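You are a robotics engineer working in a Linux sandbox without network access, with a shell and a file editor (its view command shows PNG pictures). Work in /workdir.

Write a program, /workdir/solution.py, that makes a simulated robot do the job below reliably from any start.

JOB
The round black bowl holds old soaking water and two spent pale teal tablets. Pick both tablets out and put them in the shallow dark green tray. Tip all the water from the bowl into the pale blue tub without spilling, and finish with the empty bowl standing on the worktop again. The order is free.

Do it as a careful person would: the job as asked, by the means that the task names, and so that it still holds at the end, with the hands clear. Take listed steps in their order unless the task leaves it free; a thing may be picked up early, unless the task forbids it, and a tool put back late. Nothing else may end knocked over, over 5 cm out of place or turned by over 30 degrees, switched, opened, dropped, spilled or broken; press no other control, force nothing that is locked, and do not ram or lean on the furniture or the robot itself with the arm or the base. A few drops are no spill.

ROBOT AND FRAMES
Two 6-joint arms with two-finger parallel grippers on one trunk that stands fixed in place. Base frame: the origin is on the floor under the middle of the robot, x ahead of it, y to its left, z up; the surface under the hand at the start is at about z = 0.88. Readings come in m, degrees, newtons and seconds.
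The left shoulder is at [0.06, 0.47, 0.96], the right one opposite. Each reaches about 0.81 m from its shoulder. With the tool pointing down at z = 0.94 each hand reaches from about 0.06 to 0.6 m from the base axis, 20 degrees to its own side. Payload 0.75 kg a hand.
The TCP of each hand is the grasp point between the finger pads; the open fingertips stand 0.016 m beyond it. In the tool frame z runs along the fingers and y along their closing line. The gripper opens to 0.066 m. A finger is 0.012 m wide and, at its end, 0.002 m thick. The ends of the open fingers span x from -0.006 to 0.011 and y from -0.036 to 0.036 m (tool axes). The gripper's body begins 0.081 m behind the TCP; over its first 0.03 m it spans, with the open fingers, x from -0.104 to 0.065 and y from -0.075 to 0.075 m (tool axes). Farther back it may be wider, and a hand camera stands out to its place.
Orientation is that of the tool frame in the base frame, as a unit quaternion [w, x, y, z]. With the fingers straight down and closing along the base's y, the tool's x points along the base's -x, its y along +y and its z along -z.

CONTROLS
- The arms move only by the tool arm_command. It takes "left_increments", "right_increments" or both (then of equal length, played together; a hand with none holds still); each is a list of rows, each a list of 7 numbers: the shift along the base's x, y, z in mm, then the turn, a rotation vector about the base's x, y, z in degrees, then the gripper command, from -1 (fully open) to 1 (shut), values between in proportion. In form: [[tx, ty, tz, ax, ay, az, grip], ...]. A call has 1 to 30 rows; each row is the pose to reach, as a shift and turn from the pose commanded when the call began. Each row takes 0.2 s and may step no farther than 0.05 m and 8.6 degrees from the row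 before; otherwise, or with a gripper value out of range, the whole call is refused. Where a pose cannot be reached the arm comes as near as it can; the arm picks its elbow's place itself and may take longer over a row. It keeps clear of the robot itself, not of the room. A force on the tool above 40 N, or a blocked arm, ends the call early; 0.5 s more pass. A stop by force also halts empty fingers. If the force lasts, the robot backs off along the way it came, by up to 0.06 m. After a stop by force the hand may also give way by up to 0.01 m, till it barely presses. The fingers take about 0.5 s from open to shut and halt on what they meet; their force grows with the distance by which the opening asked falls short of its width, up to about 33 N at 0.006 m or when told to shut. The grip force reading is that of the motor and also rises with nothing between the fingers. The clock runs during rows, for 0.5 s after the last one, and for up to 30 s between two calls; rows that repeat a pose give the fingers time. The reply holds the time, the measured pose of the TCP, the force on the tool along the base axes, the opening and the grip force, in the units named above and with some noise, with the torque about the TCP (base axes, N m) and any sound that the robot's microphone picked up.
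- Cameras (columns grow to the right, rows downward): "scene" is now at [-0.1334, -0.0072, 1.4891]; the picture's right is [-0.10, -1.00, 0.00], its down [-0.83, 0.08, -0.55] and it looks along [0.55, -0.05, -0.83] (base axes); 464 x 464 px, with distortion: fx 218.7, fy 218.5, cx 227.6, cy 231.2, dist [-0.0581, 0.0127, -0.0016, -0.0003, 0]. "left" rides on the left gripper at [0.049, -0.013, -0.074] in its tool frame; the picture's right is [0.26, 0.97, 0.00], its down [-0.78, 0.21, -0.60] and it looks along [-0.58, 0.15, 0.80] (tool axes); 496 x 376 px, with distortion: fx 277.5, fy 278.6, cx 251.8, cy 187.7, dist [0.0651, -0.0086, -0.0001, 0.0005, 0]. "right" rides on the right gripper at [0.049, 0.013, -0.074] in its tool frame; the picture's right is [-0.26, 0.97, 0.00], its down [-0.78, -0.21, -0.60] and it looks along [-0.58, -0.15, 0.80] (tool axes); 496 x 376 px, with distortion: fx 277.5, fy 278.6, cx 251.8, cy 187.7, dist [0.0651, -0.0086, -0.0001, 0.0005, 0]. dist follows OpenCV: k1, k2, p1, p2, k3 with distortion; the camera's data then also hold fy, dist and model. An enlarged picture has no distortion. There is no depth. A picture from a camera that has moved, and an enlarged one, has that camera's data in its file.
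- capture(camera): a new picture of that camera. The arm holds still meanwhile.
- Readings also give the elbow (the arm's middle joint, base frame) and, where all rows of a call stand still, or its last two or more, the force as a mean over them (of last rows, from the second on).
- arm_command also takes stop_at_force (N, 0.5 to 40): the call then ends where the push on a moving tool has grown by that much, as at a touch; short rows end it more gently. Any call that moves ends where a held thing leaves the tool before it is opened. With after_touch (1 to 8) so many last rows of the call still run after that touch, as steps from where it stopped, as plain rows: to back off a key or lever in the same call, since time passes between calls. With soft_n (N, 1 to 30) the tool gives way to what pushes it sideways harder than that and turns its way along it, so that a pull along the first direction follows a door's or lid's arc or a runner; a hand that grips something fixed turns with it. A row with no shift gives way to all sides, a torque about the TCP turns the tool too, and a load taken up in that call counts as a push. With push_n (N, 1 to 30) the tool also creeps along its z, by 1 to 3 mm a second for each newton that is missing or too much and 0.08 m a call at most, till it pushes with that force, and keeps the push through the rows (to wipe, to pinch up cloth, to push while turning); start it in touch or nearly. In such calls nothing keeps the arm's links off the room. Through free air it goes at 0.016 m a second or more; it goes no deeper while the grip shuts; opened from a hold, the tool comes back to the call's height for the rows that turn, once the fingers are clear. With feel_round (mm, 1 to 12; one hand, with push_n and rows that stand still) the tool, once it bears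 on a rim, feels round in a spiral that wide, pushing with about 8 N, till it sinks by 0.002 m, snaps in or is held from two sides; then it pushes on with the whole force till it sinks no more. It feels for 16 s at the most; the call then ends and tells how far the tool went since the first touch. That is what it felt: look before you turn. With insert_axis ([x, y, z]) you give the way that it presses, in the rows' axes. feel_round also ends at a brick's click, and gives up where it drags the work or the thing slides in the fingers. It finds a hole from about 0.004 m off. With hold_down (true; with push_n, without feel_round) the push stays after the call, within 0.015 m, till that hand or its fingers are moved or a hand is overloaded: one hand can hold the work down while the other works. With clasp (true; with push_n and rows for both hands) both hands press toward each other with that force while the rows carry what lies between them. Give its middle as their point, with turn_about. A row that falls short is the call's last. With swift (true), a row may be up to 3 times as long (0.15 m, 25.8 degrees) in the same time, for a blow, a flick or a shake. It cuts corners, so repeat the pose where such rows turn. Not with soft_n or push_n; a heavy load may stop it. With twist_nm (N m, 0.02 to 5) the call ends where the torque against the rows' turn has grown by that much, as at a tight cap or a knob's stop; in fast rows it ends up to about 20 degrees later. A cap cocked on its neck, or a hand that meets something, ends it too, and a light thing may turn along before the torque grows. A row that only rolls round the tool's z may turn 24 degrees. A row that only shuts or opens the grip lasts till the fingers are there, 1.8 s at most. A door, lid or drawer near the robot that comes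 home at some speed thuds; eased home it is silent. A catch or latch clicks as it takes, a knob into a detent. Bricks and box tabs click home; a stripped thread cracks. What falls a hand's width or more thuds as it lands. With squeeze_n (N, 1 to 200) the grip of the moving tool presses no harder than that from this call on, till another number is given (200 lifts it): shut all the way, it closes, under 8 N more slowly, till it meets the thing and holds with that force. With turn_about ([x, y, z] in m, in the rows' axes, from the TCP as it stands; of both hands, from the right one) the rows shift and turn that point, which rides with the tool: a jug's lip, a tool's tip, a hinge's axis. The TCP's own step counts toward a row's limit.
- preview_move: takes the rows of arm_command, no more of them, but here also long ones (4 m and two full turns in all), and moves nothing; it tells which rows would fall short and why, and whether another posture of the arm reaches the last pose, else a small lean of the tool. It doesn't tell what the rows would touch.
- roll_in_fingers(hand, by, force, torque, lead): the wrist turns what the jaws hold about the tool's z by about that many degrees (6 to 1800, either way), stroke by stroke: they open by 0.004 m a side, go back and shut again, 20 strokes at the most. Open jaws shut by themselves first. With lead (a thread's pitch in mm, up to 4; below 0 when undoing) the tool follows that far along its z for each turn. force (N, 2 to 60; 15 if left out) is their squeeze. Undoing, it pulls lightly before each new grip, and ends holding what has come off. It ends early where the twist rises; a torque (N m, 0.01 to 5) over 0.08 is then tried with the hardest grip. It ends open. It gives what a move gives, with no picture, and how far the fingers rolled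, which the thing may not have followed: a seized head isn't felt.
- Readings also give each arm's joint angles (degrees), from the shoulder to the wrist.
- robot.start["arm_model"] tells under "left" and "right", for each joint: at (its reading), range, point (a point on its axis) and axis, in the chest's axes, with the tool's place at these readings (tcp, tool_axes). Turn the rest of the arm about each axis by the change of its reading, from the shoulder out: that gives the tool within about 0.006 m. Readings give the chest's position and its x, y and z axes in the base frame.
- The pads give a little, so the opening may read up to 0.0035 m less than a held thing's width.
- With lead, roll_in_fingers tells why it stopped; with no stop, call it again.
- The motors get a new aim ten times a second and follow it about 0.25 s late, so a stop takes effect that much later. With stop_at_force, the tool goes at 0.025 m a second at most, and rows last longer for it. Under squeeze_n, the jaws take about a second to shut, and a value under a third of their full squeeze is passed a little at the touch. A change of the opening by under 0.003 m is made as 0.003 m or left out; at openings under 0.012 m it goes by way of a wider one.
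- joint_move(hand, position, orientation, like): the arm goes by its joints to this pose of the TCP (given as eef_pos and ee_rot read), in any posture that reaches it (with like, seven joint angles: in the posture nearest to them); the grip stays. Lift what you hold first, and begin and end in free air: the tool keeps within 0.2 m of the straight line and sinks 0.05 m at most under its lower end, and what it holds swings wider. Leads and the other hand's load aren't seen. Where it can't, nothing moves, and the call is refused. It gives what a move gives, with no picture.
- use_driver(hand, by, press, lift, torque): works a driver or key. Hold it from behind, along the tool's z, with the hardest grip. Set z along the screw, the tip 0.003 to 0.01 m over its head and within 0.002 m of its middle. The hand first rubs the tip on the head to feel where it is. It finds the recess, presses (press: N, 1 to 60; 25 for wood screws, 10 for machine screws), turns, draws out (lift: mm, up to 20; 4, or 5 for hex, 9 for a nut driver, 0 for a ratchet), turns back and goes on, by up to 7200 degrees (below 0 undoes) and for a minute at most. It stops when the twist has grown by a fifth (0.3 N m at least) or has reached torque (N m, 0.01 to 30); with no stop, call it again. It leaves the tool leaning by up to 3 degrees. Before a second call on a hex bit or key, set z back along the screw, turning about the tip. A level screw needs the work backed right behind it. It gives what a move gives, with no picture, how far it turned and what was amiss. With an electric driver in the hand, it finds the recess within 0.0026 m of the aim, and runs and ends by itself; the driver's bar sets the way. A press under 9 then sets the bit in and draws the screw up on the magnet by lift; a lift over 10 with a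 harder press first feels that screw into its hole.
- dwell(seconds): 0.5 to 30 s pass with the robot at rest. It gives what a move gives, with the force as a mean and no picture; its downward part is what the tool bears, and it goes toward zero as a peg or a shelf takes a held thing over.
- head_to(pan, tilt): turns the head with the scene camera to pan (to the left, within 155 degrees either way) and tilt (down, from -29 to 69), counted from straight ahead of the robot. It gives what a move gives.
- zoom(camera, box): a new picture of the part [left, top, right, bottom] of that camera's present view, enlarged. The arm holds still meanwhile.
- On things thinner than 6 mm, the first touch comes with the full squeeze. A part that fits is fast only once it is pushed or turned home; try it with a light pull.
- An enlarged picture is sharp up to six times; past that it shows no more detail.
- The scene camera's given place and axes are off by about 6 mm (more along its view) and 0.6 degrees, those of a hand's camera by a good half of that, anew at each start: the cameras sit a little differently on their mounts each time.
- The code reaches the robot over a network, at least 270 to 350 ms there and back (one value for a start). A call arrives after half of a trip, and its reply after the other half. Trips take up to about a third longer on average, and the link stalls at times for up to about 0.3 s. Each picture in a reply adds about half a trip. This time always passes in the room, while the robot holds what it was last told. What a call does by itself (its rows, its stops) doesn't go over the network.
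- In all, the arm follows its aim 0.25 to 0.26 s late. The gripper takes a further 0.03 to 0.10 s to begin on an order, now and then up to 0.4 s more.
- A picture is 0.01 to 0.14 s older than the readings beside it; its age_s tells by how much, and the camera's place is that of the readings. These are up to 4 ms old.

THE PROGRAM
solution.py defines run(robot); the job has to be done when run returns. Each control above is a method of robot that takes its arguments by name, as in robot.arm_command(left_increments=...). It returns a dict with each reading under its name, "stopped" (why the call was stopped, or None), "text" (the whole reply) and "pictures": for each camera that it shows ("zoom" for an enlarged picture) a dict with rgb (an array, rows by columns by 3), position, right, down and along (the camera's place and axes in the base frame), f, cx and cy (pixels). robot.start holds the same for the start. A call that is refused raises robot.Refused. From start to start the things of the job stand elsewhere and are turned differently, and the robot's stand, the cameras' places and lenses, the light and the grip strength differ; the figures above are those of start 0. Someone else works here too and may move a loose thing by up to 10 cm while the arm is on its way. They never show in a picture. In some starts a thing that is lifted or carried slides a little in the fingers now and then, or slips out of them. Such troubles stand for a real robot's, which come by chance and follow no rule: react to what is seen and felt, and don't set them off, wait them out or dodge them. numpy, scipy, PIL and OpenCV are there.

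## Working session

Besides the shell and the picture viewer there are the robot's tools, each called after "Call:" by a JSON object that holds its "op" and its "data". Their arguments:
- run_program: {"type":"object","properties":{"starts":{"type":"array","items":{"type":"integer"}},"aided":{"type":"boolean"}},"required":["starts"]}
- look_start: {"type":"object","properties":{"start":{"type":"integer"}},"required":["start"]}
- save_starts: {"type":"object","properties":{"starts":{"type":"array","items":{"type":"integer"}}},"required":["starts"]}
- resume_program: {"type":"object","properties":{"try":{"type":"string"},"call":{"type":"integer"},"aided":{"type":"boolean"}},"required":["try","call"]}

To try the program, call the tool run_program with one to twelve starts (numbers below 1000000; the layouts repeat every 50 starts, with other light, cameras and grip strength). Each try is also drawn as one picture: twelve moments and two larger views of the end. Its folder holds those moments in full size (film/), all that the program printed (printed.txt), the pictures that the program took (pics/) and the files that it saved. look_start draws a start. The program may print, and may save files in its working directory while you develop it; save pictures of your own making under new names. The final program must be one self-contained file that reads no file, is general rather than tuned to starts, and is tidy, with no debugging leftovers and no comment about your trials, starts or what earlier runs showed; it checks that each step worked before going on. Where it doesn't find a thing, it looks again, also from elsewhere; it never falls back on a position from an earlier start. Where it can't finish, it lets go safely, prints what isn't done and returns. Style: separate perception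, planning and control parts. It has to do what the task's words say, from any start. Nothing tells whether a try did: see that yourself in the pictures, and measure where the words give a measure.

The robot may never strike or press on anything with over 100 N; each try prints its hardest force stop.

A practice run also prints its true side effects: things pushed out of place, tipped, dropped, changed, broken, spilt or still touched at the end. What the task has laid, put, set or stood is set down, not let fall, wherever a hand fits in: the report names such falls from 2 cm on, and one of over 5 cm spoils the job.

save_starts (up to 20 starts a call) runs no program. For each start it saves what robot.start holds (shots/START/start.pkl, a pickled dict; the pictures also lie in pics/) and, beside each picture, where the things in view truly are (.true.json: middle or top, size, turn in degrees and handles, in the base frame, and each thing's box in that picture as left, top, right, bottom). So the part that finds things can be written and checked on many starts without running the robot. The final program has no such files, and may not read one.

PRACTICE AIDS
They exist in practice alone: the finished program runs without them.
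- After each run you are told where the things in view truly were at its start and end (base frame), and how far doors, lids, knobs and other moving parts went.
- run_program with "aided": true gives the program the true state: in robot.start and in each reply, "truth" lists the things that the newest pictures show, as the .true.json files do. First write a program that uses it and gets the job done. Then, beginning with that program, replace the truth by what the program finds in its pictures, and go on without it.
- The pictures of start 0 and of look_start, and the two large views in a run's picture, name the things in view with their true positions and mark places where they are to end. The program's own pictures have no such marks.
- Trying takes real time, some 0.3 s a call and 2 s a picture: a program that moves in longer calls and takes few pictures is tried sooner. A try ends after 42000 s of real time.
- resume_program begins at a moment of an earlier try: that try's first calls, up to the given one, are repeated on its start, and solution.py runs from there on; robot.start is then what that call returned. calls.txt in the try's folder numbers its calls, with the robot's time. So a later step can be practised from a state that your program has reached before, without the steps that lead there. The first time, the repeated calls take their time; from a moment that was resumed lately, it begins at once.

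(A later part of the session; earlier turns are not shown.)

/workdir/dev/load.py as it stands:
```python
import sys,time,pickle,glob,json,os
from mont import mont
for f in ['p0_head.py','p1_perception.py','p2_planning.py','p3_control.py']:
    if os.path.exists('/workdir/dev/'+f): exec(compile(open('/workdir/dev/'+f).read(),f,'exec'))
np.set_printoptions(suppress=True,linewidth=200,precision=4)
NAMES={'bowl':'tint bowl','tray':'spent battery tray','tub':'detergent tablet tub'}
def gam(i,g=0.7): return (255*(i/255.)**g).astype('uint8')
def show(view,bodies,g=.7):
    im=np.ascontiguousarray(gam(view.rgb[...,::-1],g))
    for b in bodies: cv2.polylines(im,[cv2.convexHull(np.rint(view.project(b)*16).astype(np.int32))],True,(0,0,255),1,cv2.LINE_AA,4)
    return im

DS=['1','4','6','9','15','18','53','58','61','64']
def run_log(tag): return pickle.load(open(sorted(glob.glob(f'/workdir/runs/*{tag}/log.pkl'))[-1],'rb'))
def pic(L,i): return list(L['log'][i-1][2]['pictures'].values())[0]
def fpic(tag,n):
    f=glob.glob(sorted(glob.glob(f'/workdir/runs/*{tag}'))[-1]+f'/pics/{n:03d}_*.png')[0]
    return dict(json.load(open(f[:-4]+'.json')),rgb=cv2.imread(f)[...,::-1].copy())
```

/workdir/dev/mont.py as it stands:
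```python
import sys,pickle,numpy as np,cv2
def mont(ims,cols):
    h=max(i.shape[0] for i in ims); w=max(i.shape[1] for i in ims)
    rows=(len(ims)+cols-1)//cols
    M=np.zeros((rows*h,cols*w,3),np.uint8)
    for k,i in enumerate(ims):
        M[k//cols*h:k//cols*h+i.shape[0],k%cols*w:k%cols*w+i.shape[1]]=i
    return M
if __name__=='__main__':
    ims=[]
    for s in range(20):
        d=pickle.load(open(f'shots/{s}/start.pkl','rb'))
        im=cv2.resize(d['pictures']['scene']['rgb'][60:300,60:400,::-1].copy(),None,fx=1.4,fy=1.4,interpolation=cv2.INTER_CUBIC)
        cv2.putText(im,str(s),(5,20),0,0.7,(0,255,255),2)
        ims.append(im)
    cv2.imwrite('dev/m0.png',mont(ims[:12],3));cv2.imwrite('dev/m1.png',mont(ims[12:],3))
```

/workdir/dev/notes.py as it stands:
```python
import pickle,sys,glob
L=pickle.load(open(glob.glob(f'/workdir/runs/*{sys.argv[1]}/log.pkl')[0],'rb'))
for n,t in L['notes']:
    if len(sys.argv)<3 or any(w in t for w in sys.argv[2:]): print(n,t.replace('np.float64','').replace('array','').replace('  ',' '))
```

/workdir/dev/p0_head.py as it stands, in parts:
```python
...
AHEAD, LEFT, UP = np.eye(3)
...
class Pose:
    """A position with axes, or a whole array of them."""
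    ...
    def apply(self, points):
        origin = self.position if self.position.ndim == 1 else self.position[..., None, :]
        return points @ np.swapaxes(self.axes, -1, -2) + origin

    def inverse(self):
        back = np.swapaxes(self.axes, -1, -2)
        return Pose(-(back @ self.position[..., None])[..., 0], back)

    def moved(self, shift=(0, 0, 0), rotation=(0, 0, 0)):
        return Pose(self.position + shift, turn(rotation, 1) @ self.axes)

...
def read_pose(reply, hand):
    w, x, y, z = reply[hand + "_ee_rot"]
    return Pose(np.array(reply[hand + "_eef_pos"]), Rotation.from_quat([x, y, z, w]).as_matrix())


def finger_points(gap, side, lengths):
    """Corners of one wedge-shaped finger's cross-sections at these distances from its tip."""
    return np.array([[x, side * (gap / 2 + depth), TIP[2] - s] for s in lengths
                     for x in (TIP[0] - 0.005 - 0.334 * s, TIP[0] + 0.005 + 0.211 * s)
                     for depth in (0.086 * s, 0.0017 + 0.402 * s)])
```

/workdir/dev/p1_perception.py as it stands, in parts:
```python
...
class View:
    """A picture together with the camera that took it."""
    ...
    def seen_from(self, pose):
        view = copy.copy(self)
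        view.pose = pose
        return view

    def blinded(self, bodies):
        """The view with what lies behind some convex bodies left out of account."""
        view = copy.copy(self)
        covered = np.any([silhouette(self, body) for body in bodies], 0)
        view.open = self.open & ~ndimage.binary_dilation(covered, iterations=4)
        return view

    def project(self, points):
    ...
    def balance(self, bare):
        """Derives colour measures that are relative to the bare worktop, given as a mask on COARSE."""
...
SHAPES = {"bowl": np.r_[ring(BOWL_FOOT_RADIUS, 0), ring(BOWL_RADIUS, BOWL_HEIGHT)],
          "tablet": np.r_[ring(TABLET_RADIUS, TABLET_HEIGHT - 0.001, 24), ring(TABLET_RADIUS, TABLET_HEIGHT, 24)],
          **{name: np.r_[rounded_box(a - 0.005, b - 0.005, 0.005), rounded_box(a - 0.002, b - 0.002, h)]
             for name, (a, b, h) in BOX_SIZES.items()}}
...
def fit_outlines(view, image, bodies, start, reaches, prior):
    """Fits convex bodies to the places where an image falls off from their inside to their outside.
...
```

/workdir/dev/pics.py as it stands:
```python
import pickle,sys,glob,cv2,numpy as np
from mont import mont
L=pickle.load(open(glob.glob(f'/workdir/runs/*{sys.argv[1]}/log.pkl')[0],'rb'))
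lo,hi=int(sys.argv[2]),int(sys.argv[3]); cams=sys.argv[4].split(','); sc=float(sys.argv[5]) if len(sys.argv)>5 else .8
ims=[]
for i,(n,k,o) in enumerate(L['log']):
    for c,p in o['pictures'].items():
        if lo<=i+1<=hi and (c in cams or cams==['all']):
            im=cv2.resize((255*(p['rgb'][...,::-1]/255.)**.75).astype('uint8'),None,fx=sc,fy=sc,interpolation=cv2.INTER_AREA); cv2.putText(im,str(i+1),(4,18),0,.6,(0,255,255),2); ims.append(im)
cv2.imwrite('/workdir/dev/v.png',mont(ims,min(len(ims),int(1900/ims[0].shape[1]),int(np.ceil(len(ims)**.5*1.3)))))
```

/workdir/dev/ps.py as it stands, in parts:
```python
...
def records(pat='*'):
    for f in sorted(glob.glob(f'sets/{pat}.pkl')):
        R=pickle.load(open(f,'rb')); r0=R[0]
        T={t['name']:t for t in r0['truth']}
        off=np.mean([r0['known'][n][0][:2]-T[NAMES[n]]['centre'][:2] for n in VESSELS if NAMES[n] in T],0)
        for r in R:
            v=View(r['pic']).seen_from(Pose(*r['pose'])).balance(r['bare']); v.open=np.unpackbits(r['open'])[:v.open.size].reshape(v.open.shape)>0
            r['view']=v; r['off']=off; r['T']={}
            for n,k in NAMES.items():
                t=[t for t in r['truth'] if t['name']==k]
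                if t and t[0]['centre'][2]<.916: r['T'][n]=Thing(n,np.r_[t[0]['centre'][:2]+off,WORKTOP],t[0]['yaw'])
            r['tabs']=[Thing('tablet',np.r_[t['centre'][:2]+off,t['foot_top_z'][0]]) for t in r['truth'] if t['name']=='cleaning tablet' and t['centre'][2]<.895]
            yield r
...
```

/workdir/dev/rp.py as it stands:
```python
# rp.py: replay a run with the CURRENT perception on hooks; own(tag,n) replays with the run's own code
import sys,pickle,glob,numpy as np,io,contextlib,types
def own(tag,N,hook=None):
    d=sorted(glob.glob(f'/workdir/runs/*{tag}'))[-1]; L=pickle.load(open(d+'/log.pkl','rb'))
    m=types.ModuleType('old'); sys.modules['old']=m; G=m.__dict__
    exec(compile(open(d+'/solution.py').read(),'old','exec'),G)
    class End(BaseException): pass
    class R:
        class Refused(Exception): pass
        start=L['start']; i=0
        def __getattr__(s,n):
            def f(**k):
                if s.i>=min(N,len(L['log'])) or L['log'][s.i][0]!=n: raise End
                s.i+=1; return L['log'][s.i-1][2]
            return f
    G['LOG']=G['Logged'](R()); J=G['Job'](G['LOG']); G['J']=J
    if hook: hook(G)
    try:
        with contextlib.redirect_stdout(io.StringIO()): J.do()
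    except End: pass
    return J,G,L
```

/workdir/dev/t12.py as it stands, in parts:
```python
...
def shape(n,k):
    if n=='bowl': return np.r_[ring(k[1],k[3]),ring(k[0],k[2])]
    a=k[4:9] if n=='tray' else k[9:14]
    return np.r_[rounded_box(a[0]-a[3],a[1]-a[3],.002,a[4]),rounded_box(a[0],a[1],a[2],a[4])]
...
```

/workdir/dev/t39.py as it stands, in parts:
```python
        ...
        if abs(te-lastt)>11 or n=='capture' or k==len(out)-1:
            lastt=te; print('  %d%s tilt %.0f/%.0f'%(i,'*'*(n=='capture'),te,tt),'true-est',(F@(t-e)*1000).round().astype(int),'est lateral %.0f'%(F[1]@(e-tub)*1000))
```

```bash
cd /workdir/dev; python - <<'E'
from load import *
from mont import mont
ims=[]
for tag,calls in (('029_start14',(55,56)),('029_start60',(126,149,184))):
    L=run_log(tag)
    for c in calls:
        p=pic(L,c); im=(255*(p['rgb'][...,::-1]/255.)**.75).astype('uint8'); o=np.zeros((470,500,3),'uint8'); o[:im.shape[0],:im.shape[1]]=im; ims.append(o)
cv2.imwrite('v.png',mont(ims,3))
E
```

```text
(no output)
```

View /workdir/dev/v.png

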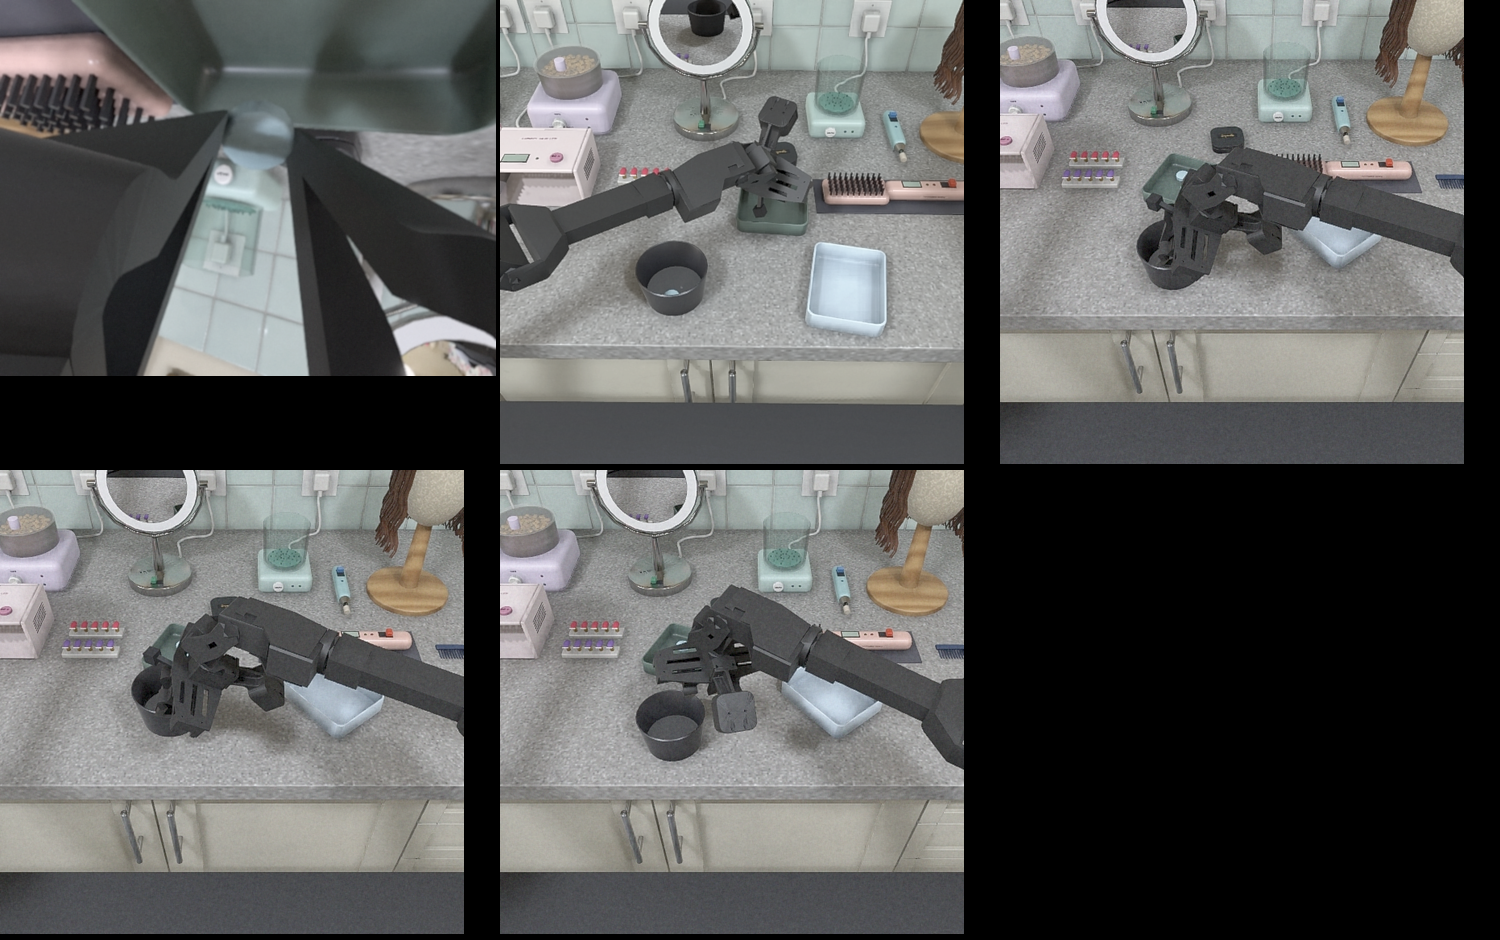

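```bash
cd /workdir/dev; cat > t58.py <<'E'
# t58.py RUN.. : pinch steps (time, gap, force) and the bowl's depth in the fingers afterwards
from load import *
for tag in sys.argv[1:]:
    L=run_log(tag); G=L['log']; B=lambda o:next((t for t in o['truth'] if t['name']=='tint bowl'),None)
    for i,(n,k,o) in enumerate(G):
        if n=='arm_command' and k.get('squeeze_n')==200:
            h='right' if 'right_increments' in k else 'left'; g=33*(1-k[h+'_increments'][0][6])
            t0=[oo['clock'] for _,_,oo in G[:i] if 'clock' in oo][-1:] or [o['clock']]
            print('%s%.1f>%.1f F%.0f %.1fs%s'%(tag[:3]+'/'+tag[9:]+' ' if g>12 else '',g,o[h+'_finger_gap']*1000,o[h+'_finger_force'],o['clock']-t0[0],'!'*bool(o['stopped'])),end=' | ')
            if g==0 or o['stopped']:
                ref=None; last=None; out=[]
                for j,(n2,k2,o2) in enumerate(G[i:]):
                    if h+'_eef_pos' in o2 and B(o2):
                        if o2[h+'_finger_gap']>.007: break
                        r=read_pose(o2,h).inverse().apply(np.array(B(o2)['centre']))*1000
                        if ref is None: ref=last=r
                        if np.abs(r-last).max()>5: out.append('%d:%s g%.1f F%.0f t%d'%(i+j+1,(r-ref).round().astype(int),o2[h+'_finger_gap']*1000,o2[h+'_finger_force'],B(o2)['tilt'])); last=r
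                print('\n     ',*out[:6])
E
python t58.py 029_start54 029_start60 029_start11 029_start12 029_start13 029_start14 027_start4 028_start4 026_start4 025_start10 025_start5 025_start6 025_start8 025_start9; python - <<'E'
from load import *
L=run_log('029_start60'); print(L['log'][140][2]['text'][:700]); L=run_log('029_start13'); print(L['log'][138][2]['text'][:400])
E
```

```text
029/54 13.0>13.4 F0 1.8s | 9.7>8.8 F0 1.6s | 6.4>7.5 F0 1.6s | 3.1>2.9 F0 2.3s | 0.0>2.4 F23 1.7s | 
     
029/54 13.0>12.9 F0 1.8s | 9.7>10.0 F0 1.6s | 6.4>7.1 F0 2.2s | 3.1>4.4 F6 2.0s | 0.0>3.9 F23 1.6s | 
      229:[-4 -8 -2] g3.2 F22 t84 233:[-1 -1 -4] g3.2 F23 t64 235:[ 5  3 -5] g3.2 F23 t23
029/60 13.0>13.3 F0 1.9s | 9.7>10.1 F1 1.7s | 6.4>5.9 F0 2.2s | 3.1>3.9 F3 1.6s | 0.0>4.3 F4 6.5s | 
      145:[-5  2 15] g2.3 F23 t2
029/60 13.0>12.9 F0 1.9s | 9.7>10.1 F0 1.7s | 6.4>5.9 F0 1.7s | 3.1>3.9 F0 1.7s | 0.0>2.3 F23 1.7s | 
      204:[-2  0  6] g2.3 F23 t3 216:[-2  5 10] g2.3 F23 t4 238:[ 4  2 10] g2.3 F23 t103 242:[-2  3 13] g2.3 F23 t41 244:[-4  5 20] g2.3 F23 t9 247:[-6  7 25] g2.3 F22 t6
029/11 13.0>13.0 F0 1.8s | 9.7>10.1 F0 1.6s | 6.4>7.4 F4 2.1s | 3.1>6.5 F26 1.8s | 0.0>6.5 F26 1.6s | 
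      152:[ 6  0 -2] g5.9 F25 t6 156:[11  2 -2] g5.8 F24 t9 169:[10 -8  7] g5.6 F23 t77 174:[11 -2  2] g5.6 F23 t38 176:[13  1 -4] g5.6 F23 t8 183:[ 8  2 -1] g5.6 F23 t9
029/12 13.0>13.1 F0 1.9s | 9.7>9.9 F0 1.6s | 6.4>5.7 F1 1.7s | 3.1>5.1 F10 1.8s | 0.0>4.6 F33 1.8s | 
      149:[ 0 -6  3] g4.6 F33 t1 179:[0 0 0] g4.4 F33 t1
029/13 13.0>12.9 F0 1.9s | 9.7>10.1 F0 1.7s | 6.4>5.9 F0 1.6s | 3.1>3.1 F20 2.2s! | 
     
029/13 13.0>12.9 F0 1.9s | 9.7>10.1 F0 1.8s | 6.4>6.2 F2 1.6s | 3.1>5.9 F8 1.9s | 0.0>5.6 F20 1.8s | 
      200:[ 8  0 -3] g5.3 F20 t3 202:[14  3 -6] g5.3 F20 t2 205:[19  9 -7] g5.3 F20 t1 211:[18  8 -2] g5.3 F20 t29 220:[14 -3  3] g4.8 F20 t76 221:[ 6 -1  3] g4.8 F20 t94
029/14 13.0>13.0 F0 1.8s | 9.7>10.1 F0 1.7s | 6.4>6.0 F1 1.7s | 3.1>5.5 F8 1.8s | 0.0>5.0 F25 1.7s | 
      267:[ 4 -7  5] g2.4 F25 t72 272:[3 0 5] g2.2 F25 t23
0.0>2.2 F28 2.3s | 
      6:[-2  0  9] g2.2 F28 t1
12.0>12.0 F0 0.0s | 8.0>8.1 F0 2.4s | 5.0>5.7 F0 2.2s | 2.0>2.2 F28 2.7s | 0.0>2.2 F28 2.2s | 
     
0.0>2.2 F28 0.0s | 
     
0.0>3.1 F30 2.0s | 
      164:[ 3 -7  0] g2.4 F30 t79 171:[ 2 -1  4] g2.0 F30 t4 172:[ 4 -1 10] g2.0 F31 t7
0.0>4.9 F33 1.9s | 
      165:[8 5 2] g4.9 F32 t82 170:[0 3 0] g4.6 F33 t39
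0.0>3.2 F33 1.8s | 
      143:[ 0  5 -1] g3.2 F33 t1 161:[5 0 7] g2.8 F33 t84 166:[2 6 3] g2.8 F33 t40 175:[0 0 1] g2.8 F33 t0
0.0>6.1 F27 1.9s | 
      161:[-2  5  1] g6.1 F27 t35 163:[ 3 10  7] g6.1 F27 t80 168:[-1  4  0] g6.1 F27 t37
0.0>2.6 F32 1.8s | 
      190:[5 3 2] g2.2 F32 t30 200:[7 8 8] g2.2 F32 t84 206:[4 4 2] g2.2 F32 t23
clock: 237.7
left_eef_pos: [0.306, 0.4641, 1.1692]
left_ee_rot: [-0.007, -0.017, 1.0, -0.011]
left_force: [1.8, 0.2, 0.5]
left_mean force: [1.68, -0.23, 0.54]
left_ft_torque: [-0.03, -0.01, 0.01]
left_finger_gap: 0.0655
left_finger_force: 0.1
left_joint angles: [0.4, -17.3, 0.0, 86.9, 1.3, 111.2, 2.8]
left_elbow: [0.028, 0.4702, 1.2638]
right_eef_pos: [0.332, 0.0988, 0.9283]
right_ee_rot: [-0.148, 0.718, 0.643, 0.223]
right_force: [1.2, 1.5, 2.7]
right_mean force: [0.69, 0.14, 3.71]
right_ft_torque: [-0.25, 0.14, -0.01]
right_finger_gap: 0.0043
right_finger_force: 3.6
right_joint angles: [62.3, 39.0, 0.0, 61.8, 8.9, 49.2, 154.5]
right_elbow: [0.1688, -0.262, 1.1559]
right joints allow a turn
clock: 228.5
left_eef_pos: [0.3142, 0.4692, 1.1856]
left_ee_rot: [0.015, 0.052, 0.999, -0.004]
left_force: [-2.0, 0.2, -2.3]
left_mean force: [2.51, -0.13, 0.8]
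left_ft_torque: [0.02, -0.3, -0.04]
left_finger_gap: 0.0661
left_finger_force: 0.0
left_joint angles: [-0.2, -16.2, 0.0, 82.5, 0.6, 112.1, -6.1]
left_elbow: [0.0341, 0.47, 1.2649]
right_eef_pos: [0.3009, 0.023, 0.9352]
right_ee_rot: [-0.16
```

```bash
cd /workdir/dev; cat > t59.py <<'E'
# t59.py RUN lo hi hand : the bowl in the tool frame per call
from load import *
L=run_log(sys.argv[1]); G=L['log']; h=sys.argv[4]; ref=None; out=[]
for j in range(int(sys.argv[2])-1,int(sys.argv[3])):
    n,k,o=G[j]; b=next((t for t in o.get('truth',[]) if t['name']=='tint bowl'),None)
    if h+'_eef_pos' in o and b:
        r=read_pose(o,h).inverse().apply(np.array(b['centre']))*1000; ref=r if ref is None else ref
        out.append('%d t%.0f %s t%d z%.0f'%(j+1,o['clock'],(r-ref).round().astype(int),b['tilt'],b['foot_top_z'][0]*1000-880))
print(' | '.join(out).replace('[ ','[').replace('  ',' '))
E
python t59.py 029_start60 198 272 right; echo; python t59.py 029_start13 193 250 right; echo; python t59.py 025_start10 139 196 right; python notes.py 029_start60 lower | tail -2;  python pics.py 029_start60 200 272 all .8
```

```text
198 t344 [0 0 0] t0 z2 | 200 t360 [-1 0 0] t1 z5 | 202 t363 [-1 0 0] t0 z61 | 203 t365 [-1 1 0] t0 z73 | 204 t367 [-2 0 6] t3 z71 | 205 t369 [-2 0 5] t4 z72 | 206 t370 [-3 0 5] t3 z69 | 207 t372 [-3 1 5] t3 z70 | 208 t374 [-4 2 3] t3 z69 | 209 t376 [-3 2 4] t3 z70 | 210 t378 [-3 2 4] t3 z69 | 211 t380 [-4 3 4] t2 z79 | 212 t382 [-3 5 5] t3 z67 | 213 t384 [-2 5 5] t3 z67 | 214 t386 [-2 5 6] t3 z68 | 215 t388 [-3 5 9] t3 z65 | 216 t390 [-2 5 10] t4 z64 | 217 t391 [-2 5 9] t3 z62 | 218 t393 [-2 4 10] t4 z53 | 219 t395 [-1 4 10] t2 z67 | 220 t397 [-2 5 10] t3 z55 | 221 t399 [-1 4 10] t7 z57 | 222 t400 [-2 4 10] t10 z47 | 223 t402 [-1 3 10] t14 z45 | 224 t404 [-1 4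 10] t19 z42 | 225 t406 [-2 3 10] t23 z42 | 226 t407 [-1 3 10] t29 z35 | 228 t410 [-1 3 10] t29 z34 | 229 t411 [-2 3 9] t29 z33 | 230 t412 [-1 4 10] t29 z37 | 232 t416 [-1 3 10] t33 z7 | 234 t418 [-1 4 10] t36 z4 | 235 t419 [0 3 10] t38 z2 | 236 t420 [-1 3 9] t42 z0 | 237 t422 [3 2 10] t84 z8 | 238 t424 [4 2 10] t103 z30 | 239 t428 [4 1 11] t103 z29 | 240 t431 [2 3 10] t80 z27 | 241 t433 [1 3 10] t63 z63 | 242 t435 [-2 3 13] t41 z48 | 243 t438 [-2 3 13] t21 z41 | 244 t440 [-4 5 20] t9 z59 | 245 t442 [-4 5 20] t4 z56 | 246 t443 [-4 5 20] t4 z56 | 247 t445 [-6 7 25] t6 z60 | 248 t447 [-5 7 25] t5 z50 | 249 t449 [-6 7 24] t5 z48 | 250 t451 [-6 8 24] t5 z45 | 251 t452 [-7 8 23] t7 z37 | 252 t454 [-7 8 23] t6 z49 | 253 t456 [-8 7 23] t6 z48 | 254 t458 [-9 6 22] t6 z49 | 255 t460 [-8 5 22] t6 z49 | 256 t462 [-8 5 21] t5 z54 | 257 t464 [-8 3 22] t5 z52 | 258 t466 [-8 4 23] t6 z47 | 259 t468 [-7 3 23] t6 z46 | 260 t470 [-7 3 24] t6 z47 | 261 t472 [-6 4 24] t6 z48 | 262 t473 [-6 4 25] t6 z46 | 264 t476 [-6 4 25] t7 z15 | 265 t477 [-6 4 25] t6 z8 | 266 t478 [-6 4 25] t5 z-1 | 267 t480 [-7 1 21] t4 z-2 | 268 t481 [-9 0 19] t2 z-1 | 269 t482 [-8 0 18] t4 z-2 | 270 t484 [-8 0 18] t4 z-2 | 271 t486 [6 1 2] t0 z0 | 272 t487 [7 0 0] t0 z0

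193 t313 [0 0 0] t1 z0 | 195 t330 [0 0 0] t2 z2 | 197 t333 [-3 0 0] t2 z72 | 198 t334 [1 -1 -1] t2 z67 | 199 t336 [5 -1 -2] t3 z76 | 200 t338 [8 0 -3] t3 z73 | 201 t340 [12 1 -5] t2 z74 | 202 t342 [14 3 -6] t2 z74 | 203 t344 [15 6 -7] t2 z74 | 204 t346 [18 8 -7] t1 z73 | 205 t347 [19 9 -7] t1 z71 | 206 t349 [18 9 -7] t1 z58 | 207 t351 [18 9 -7] t7 z64 | 208 t352 [18 9 -6] t10 z54 | 209 t354 [19 9 -4] t16 z36 | 210 t356 [19 8 -2] t26 z48 | 211 t357 [18 8 -2] t29 z45 | 213 t360 [19 7 -1] t30 z47 | 215 t363 [20 7 -1] t32 z12 | 217 t365 [19 7 -1] t34 z0 | 218 t366 [19 6 -1] t38 z5 | 219 t368 [20 6 0] t41 z2 | 220 t370 [14 -3 3] t76 z-1 | 221 t372 [6 -1 3] t94 z14 | 222 t376 [6 -1 3] t94 z13 | 223 t378 [19 -1 1] t72 z29 | 224 t380 [25 4 -2] t54 z56 | 225 t382 [26 9 -5] t32 z63 | 226 t385 [25 11 -9] t12 z78 | 227 t387 [25 11 -12] t8 z62 | 228 t388 [25 11 -13] t9 z68 | 229 t389 [26 11 -13] t9 z68 | 230 t391 [24 10 -13] t9 z73 | 231 t393 [23  8 -12] t8 z77 | 232 t395 [21  6 -12] t9 z69 | 233 t397 [18  4 -10] t8 z69 | 234 t399 [15 2 -7] t9 z69 | 235 t401 [12 1 -6] t9 z68 | 236 t402 [8 2 -5] t9 z70 | 237 t404 [5 4 -5] t9 z68 | 239 t407 [6 3 -4] t9 z28 | 240 t408 [6 3 -4] t8 z13 | 241 t409 [6 3 -5] t9 z2 | 242 t410 [6 3 -4] t9 z0 | 243 t412 [6 3 -4] t9 z-4 | 244 t413 [7 3 -4] t9 z-4 | 245 t414 [7 3 -4] t10 z-5 | 246 t415 [7 3 -4] t10 z-5 | 247 t417 [6 3 -4] t9 z-4 | 248 t418 [7 3 -4] t9 z-3 | 249 t419 [6 3 -4] t9 z-4 | 250 t421 [7 3 -4] t9 z-4

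139 t231 [0 0 0] t5 z-2 | 140 t233 [1 0 0] t4 z67 | 141 t235 [1 -1 0] t4 z76 | 142 t237 [0 0 0] t4 z61 | 143 t239 [1 -1 0] t5 z82 | 144 t240 [1 -2 0] t5 z81 | 145 t242 [2 -2 1] t6 z80 | 146 t244 [4 -2 1] t7 z89 | 147 t246 [3 -2 3] t6 z79 | 148 t248 [4 -2 2] t6 z76 | 149 t249 [3 -2 3] t4 z62 | 150 t251 [4 -2 3] t5 z65 | 151 t253 [3 -2 3] t8 z61 | 152 t254 [2 -3 2] t13 z60 | 153 t256 [3 -3 2] t16 z58 | 154 t258 [2 -2 1] t23 z36 | 155 t259 [2 -2 1] t27 z53 | 157 t262 [3 -3 2] t27 z53 | 159 t265 [2 -3 0] t30 z33 | 161 t267 [3 -3 0] t33 z32 | 162 t268 [2 -3 0] t36 z31 | 163 t270 [2 -4 0] t39 z29 | 164 t272 [3 -7 0] t79 z22 | 165 t274 [3 -9 0] t97 z53 | 166 t278 [3 -8 -1] t97 z52 | 167 t280 [3 -6 0] t75 z27 | 168 t283 [2 -4 1] t57 z70 | 169 t285 [2 -3 2] t35 z64 | 170 t287 [2 -2 3] t15 z74 | 171 t290 [2 -1 4] t4 z64 | 172 t291 [4 -1 10] t7 z68 | 173 t292 [4 -2 9] t7 z69 | 174 t294 [4 -2 9] t7 z62 | 175 t296 [3 -1 10] t6 z67 | 176 t298 [2 -2 9] t7 z66 | 177 t300 [1 -1 9] t6 z78 | 178 t302 [1 0 8] t7 z74 | 179 t304 [1 0 9] t7 z67 | 180 t306 [1 1 8] t7 z67 | 182 t308 [1 0 8] t7 z30 | 183 t310 [1 0 9] t6 z14 | 184 t311 [0 1 9] t7 z2 | 185 t312 [0 0 8] t7 z0 | 186 t314 [0 1 7] t7 z-1 | 187 t315 [0 1 8] t8 z-1 | 188 t316 [0 0 8] t7 z-1 | 189 t318 [0 0 8] t7 z-1 | 190 t319 [0 0 8] t7 z-1 | 191 t320 [0 1 9] t7 z-2 | 192 t322 [0 0 8] t7 z-1 | 193 t323 [1 1 8] t7 z-1 | 194 t324 [0 0 8] t7 z-1 | 195 t326 [0 1 8] t7 z-1 | 196 t328 [-4 -4 8] t0 z0
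193 lower right miss [ 0.1 -1.1 -1.3] F 2.7 P[0.3825 0.0646 0.9307] yaw-164 lean-20 margin 0.0136
270 lower right miss [ 3. -0.4 17.8] F 21.1 P[0.3825 0.0646 0.9307] yaw-164 lean-20 margin 0.0134
```

View /workdir/dev/v.png

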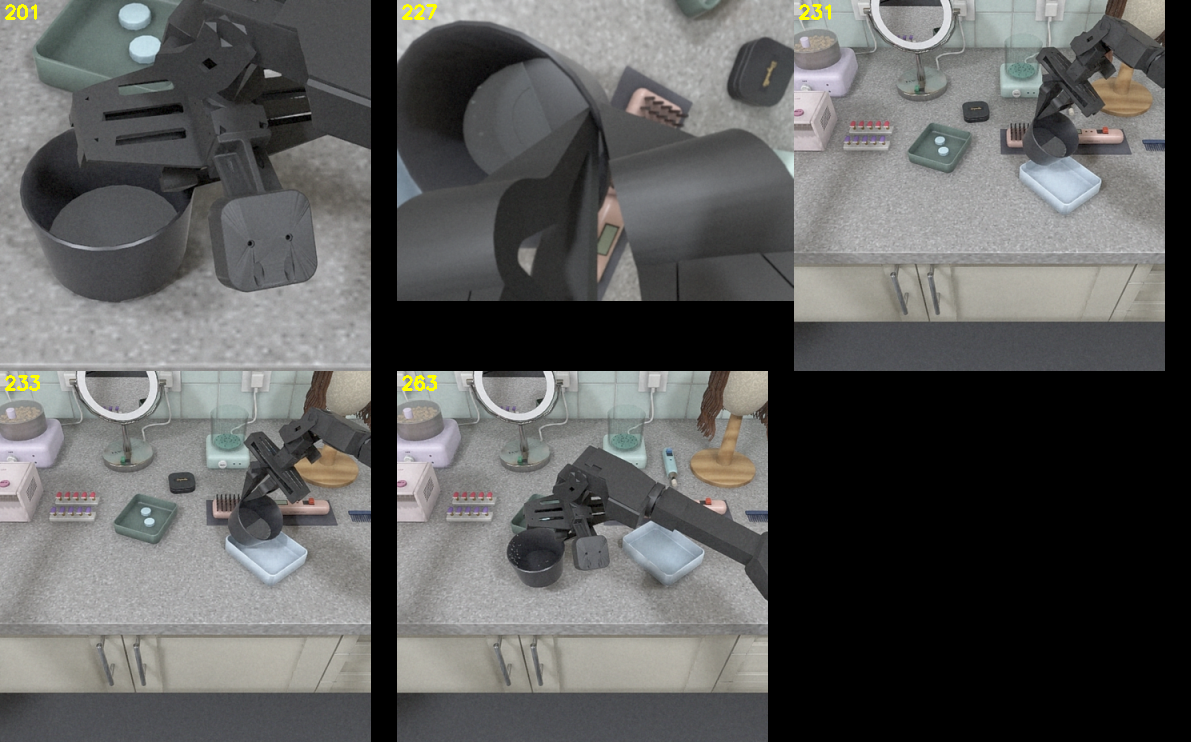

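```bash
cd /workdir/dev
cat > mkheld.py <<'E'
# collects hand views taken while the bowl is held -> held.pkl
import rp,pickle,sys,numpy as np
out=[]
for tag in sys.argv[1:]:
    def hook(G):
        look=G['Arm'].look
        def w(s,wt):
            v=look(s,wt); J=G['J']
            if J.hold is not None:
                i=len(G['LOG'].log); P=lambda p:(p.position,p.axes)
                out.append(dict(tag=tag,call=i,pic=G['LOG'].log[-1][2]['pictures'][s.hand],cam=P(v.pose),pose=P(s.pose),hold=P(J.hold),gap=s.gap,bare=wt.bare,mount=P(s.mount)))
            return v
        G['Arm'].look=w
    rp.own(tag,9999,hook); print(tag,len(out),flush=True)
pickle.dump(out,open('held_%s.pkl'%sys.argv[1],'wb'))
E
nproc; (python mkheld.py 029_start54 029_start60 029_start11 & python mkheld.py 029_start12 029_start13 029_start14 & python mkheld.py 025_start4 025_start5 025_start6 & python mkheld.py 025_start8 025_start9 025_start10 & python mkheld.py 017_start1 017_start2 017_start3 017_start7 & wait) 2>&1 | tail -20; cat load.py
```

```text
2
017_start1 1
025_start8 1
029_start12 1
025_start4 1
029_start54 1
017_start2 2
025_start9 2
025_start5 2
029_start13 2
017_start3 3
029_start60 2
017_start7 4
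025_start10 3
025_start6 3
029_start11 3
029_start14 3
import sys,time,pickle,glob,json,os
from mont import mont
for f in ['p0_head.py','p1_perception.py','p2_planning.py','p3_control.py']:
    if os.path.exists('/workdir/dev/'+f): exec(compile(open('/workdir/dev/'+f).read(),f,'exec'))
np.set_printoptions(suppress=True,linewidth=200,precision=4)
NAMES={'bowl':'tint bowl','tray':'spent battery tray','tub':'detergent tablet tub'}
def gam(i,g=0.7): return (255*(i/255.)**g).astype('uint8')
def show(view,bodies,g=.7):
    im=np.ascontiguousarray(gam(view.rgb[...,::-1],g))
    for b in bodies: cv2.polylines(im,[cv2.convexHull(np.rint(view.project(b)*16).astype(np.int32))],True,(0,0,255),1,cv2.LINE_AA,4)
    return im

DS=['1','4','6','9','15','18','53','58','61','64']
def run_log(tag): return pickle.load(open(sorted(glob.glob(f'/workdir/runs/*{tag}/log.pkl'))[-1],'rb'))
def pic(L,i): return list(L['log'][i-1][2]['pictures'].values())[0]
def fpic(tag,n):
    f=glob.glob(sorted(glob.glob(f'/workdir/runs/*{tag}'))[-1]+f'/pics/{n:03d}_*.png')[0]
    return dict(json.load(open(f[:-4]+'.json')),rgb=cv2.imread(f)[...,::-1].copy())
```

```bash
cd /workdir/dev; cat > t60.py <<'E'
from load import *
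def fit_hold(view,tool,hold):
    def held(c): return hold.inverse().moved(c[:3],c[3:])
    def body(c): return [(tool@held(c)).apply(SHAPES['bowl'])]
    c,s=fit_outlines(view,view.darkness,body,np.zeros(6),(30,16,8,4),np.array([.006,.003,.008,1.5,2,.01]))
    return c,s,body(c)[0]
D=[d for f in sorted(glob.glob('held_*.pkl')) for d in pickle.load(open(f,'rb'))]; ims=[]
for d in D:
    tool,hold=Pose(*d['pose']),Pose(*d['hold'])
    v=View(d['pic']).seen_from(tool@Pose(*d['mount'])).balance(d['bare']).blinded([tool.apply(finger_points(d['gap'],s,(0,.06))) for s in (-1,1)])
    c,s,b=fit_hold(v,tool,hold)
    im=show(v,[(tool@hold.inverse()).apply(SHAPES['bowl'])],.6)
    cv2.polylines(im,[cv2.convexHull(np.rint(v.project(b)*16).astype(np.int32))],True,(0,255,0),1,cv2.LINE_AA,4)
    cv2.putText(im,'%s %s s%.2f'%(d['tag'].replace('_start','/'),np.r_[c[:3]*1000,c[3:5]].round().astype(int),s),(4,366),0,.7,(0,255,255),2); ims.append(cv2.resize(im,None,fx=.95,fy=.95))
cv2.imwrite('v.png',mont(ims,4))
E
python t60.py
```

```text
(no output)
```

View /workdir/dev/v.png

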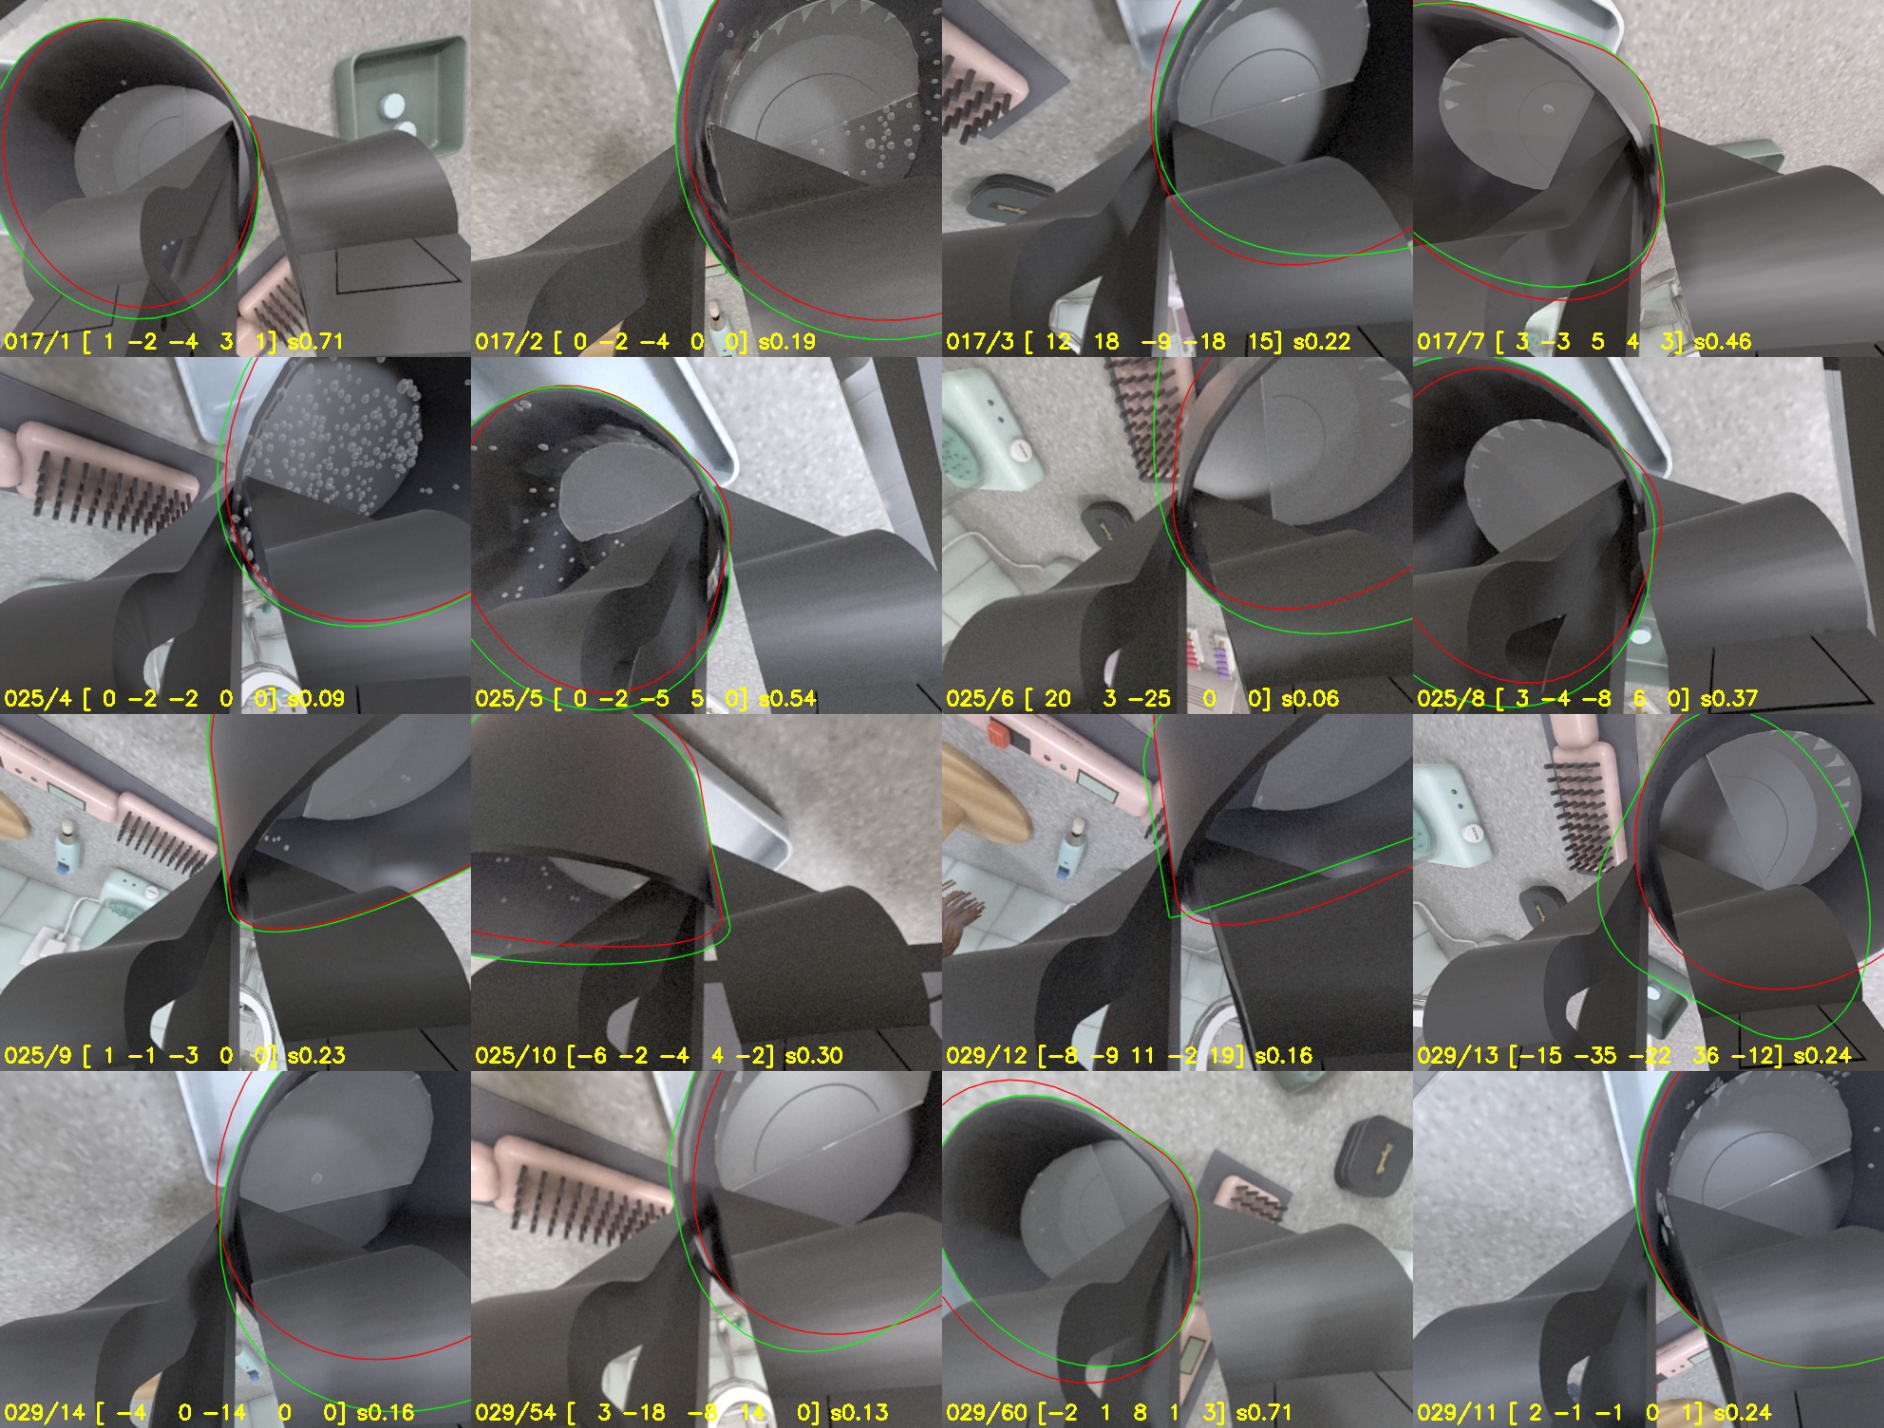

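```bash
cd /workdir/dev; cat > mkheld2.py <<'E'
# collects scene views taken while the bowl is held -> sheld_*.pkl
import rp,pickle,sys,numpy as np
out=[]
for tag in sys.argv[1:]:
    def hook(G):
        f=G['Head'].work_area
        def w(s):
            v=f(s); J=G['J']
            if J.hold is not None:
                i=len(G['LOG'].log); P=lambda p:(p.position,p.axes); a=J.carrier; o=G['LOG'].log[-1][2]
                out.append(dict(tag=tag,call=i,pic=o['pictures']['zoom'],cam=P(v.pose),pose=P(a.pose),hold=P(J.hold),gap=a.gap,bare=s.bare,parts=a.parts,reading=P(a.reading),truth=o['truth'],tub=J.scene.vessels['tub'].foot))
            return v
        G['Head'].work_area=w
    rp.own(tag,9999,hook)
pickle.dump(out,open('sheld_%s.pkl'%sys.argv[1],'wb'))
E
(python mkheld2.py 029_start54 029_start60 029_start11 029_start12 029_start13 029_start14 & python mkheld2.py 025_start4 025_start5 025_start6 025_start8 025_start9 025_start10 & wait) 2>&1 | tail
cat > t61.py <<'E'
from load import *
def fit_hold(view,tool,hold):
    bowl=tool@hold.inverse()
    def body(c): return [bowl.apply(SHAPES['bowl']-c[2]*UP)+[c[0],c[1],0]]
    c,s=fit_outlines(view,view.darkness,body,np.zeros(3),(12,6,3),np.array([.003,.003,.015]))
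    return c,s,body(c)[0]
D=[d for f in sorted(glob.glob('sheld_*.pkl')) for d in pickle.load(open(f,'rb'))]; ims=[]
for d in D:
    tool,hold=Pose(*d['pose']),Pose(*d['hold'])
    v=View(d['pic']).seen_from(Pose(*d['cam'])).balance(d['bare']).blinded(d['parts'])
    c,s,b=fit_hold(v,tool,hold); bowl=tool@hold.inverse()
    T={t['name']:t for t in d['truth']}; off=np.r_[(d['tub']-T[NAMES['tub']]['centre'])[:2],0] if NAMES['tub'] in T else np.zeros(3)
    e=(np.array(T['tint bowl']['centre'])+off-bowl.apply(.030*UP))*1000
    print(d['tag'].replace('_start','/'),d['call'],'t%d'%T['tint bowl']['tilt'],'fit',(c*1000).round().astype(int),'s%.2f'%s,'true-est',e.round().astype(int))
E
python t61.py
```

```text
025/4 147 t1 fit [11  0  6] s0.96 true-est [5 3 1]
025/4 204 t26 fit [7 0 8] s0.91 true-est [-1  4  3]
025/4 207 t29 fit [7 1 8] s0.98 true-est [-2  4  3]
025/4 227 t7 fit [ 9 -3  6] s0.76 true-est [1 1 4]
025/5 159 t28 fit [ 1  4 -7] s0.58 true-est [-2  0  6]
025/5 161 t30 fit [-26  -1 -19] s0.36 true-est [-2 -1  6]
025/5 183 t5 fit [ 0 -2 -1] s0.47 true-est [-3  1  6]
025/6 154 t30 fit [0 7 0] s0.67 true-est [0 5 2]
025/6 157 t33 fit [  5   0 -16] s0.64 true-est [-1  8  2]
025/6 177 t1 fit [8 5 1] s1.00 true-est [7 8 4]
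025/8 156 t26 fit [ 1  2 -9] s0.37 true-est [-1 -3 10]
025/8 159 t29 fit [ 1  1 -7] s0.32 true-est [-2 -2  9]
025/8 181 t6 fit [ 5  1 -9] s0.64 true-est [ 0  3 12]
025/9 193 t30 fit [-1 -3 -2] s0.83 true-est [-3  0  3]
025/9 196 t33 fit [-1 -3 -1] s0.75 true-est [-3 -1  3]
025/9 215 t1 fit [ 3 -3  3] s0.98 true-est [-3 -3  3]
025/10 158 t27 fit [ -1  -5 -32] s0.60 true-est [-7  2  4]
025/10 160 t30 fit [  0  -5 -15] s0.76 true-est [-8  2  4]
025/10 181 t7 fit [0 8 2] s0.43 true-est [-1  7  0]
029/54 151 t1 fit [11  1  0] s0.99 true-est [10  0  2]
029/54 222 t31 fit [ 0 -3 -2] s0.94 true-est [-6 -5  5]
029/54 225 t34 fit [-2 -3 -4] s0.89 true-est [-6 -6  5]
029/54 246 t7 fit [ 0  6 -7] s0.78 true-est [-1  5 10]
029/60 149 t0 fit [  0   1 -13] s0.34 true-est [  0  -1 -14]
029/60 231 t29 fit [2 0 9] s0.78 true-est [ 2  3 -5]
029/60 233 t33 fit [ 5 -5 17] s0.81 true-est [ 2  3 -4]
029/60 263 t6 fit [ 1  0 22] s0.88 true-est [  0   2 -22]
029/11 163 t25 fit [ 3 -2  2] s0.90 true-est [-5  3  3]
029/11 165 t27 fit [ 1 -2  0] s0.86 true-est [-6  3  3]
029/11 186 t10 fit [ -5  -1 -12] s0.57 true-est [-1  4  7]
029/12 157 t30 fit [0 1 2] s0.87 true-est [-2  1  0]
029/12 160 t32 fit [-4  1  1] s0.75 true-est [-3  0 -2]
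029/12 181 t1 fit [0 1 1] s0.97 true-est [-1  2  1]
029/13 144 t5 fit [7 1 1] s1.00 true-est [3 0 7]
029/13 214 t30 fit [0 4 0] s0.80 true-est [ 1  0 -3]
029/13 216 t32 fit [ 1  4 -3] s0.79 true-est [ 1  1 -3]
029/13 238 t9 fit [4 8 2] s0.80 true-est [0 6 6]
029/14 260 t21 fit [15 -7 -2] s0.74 true-est [-1  0  4]
029/14 263 t20 fit [14 -5  3] s0.86 true-est [0 0 3]
029/14 283 t21 fit [1 1 4] s0.57 true-est [-3  2 -1]
```

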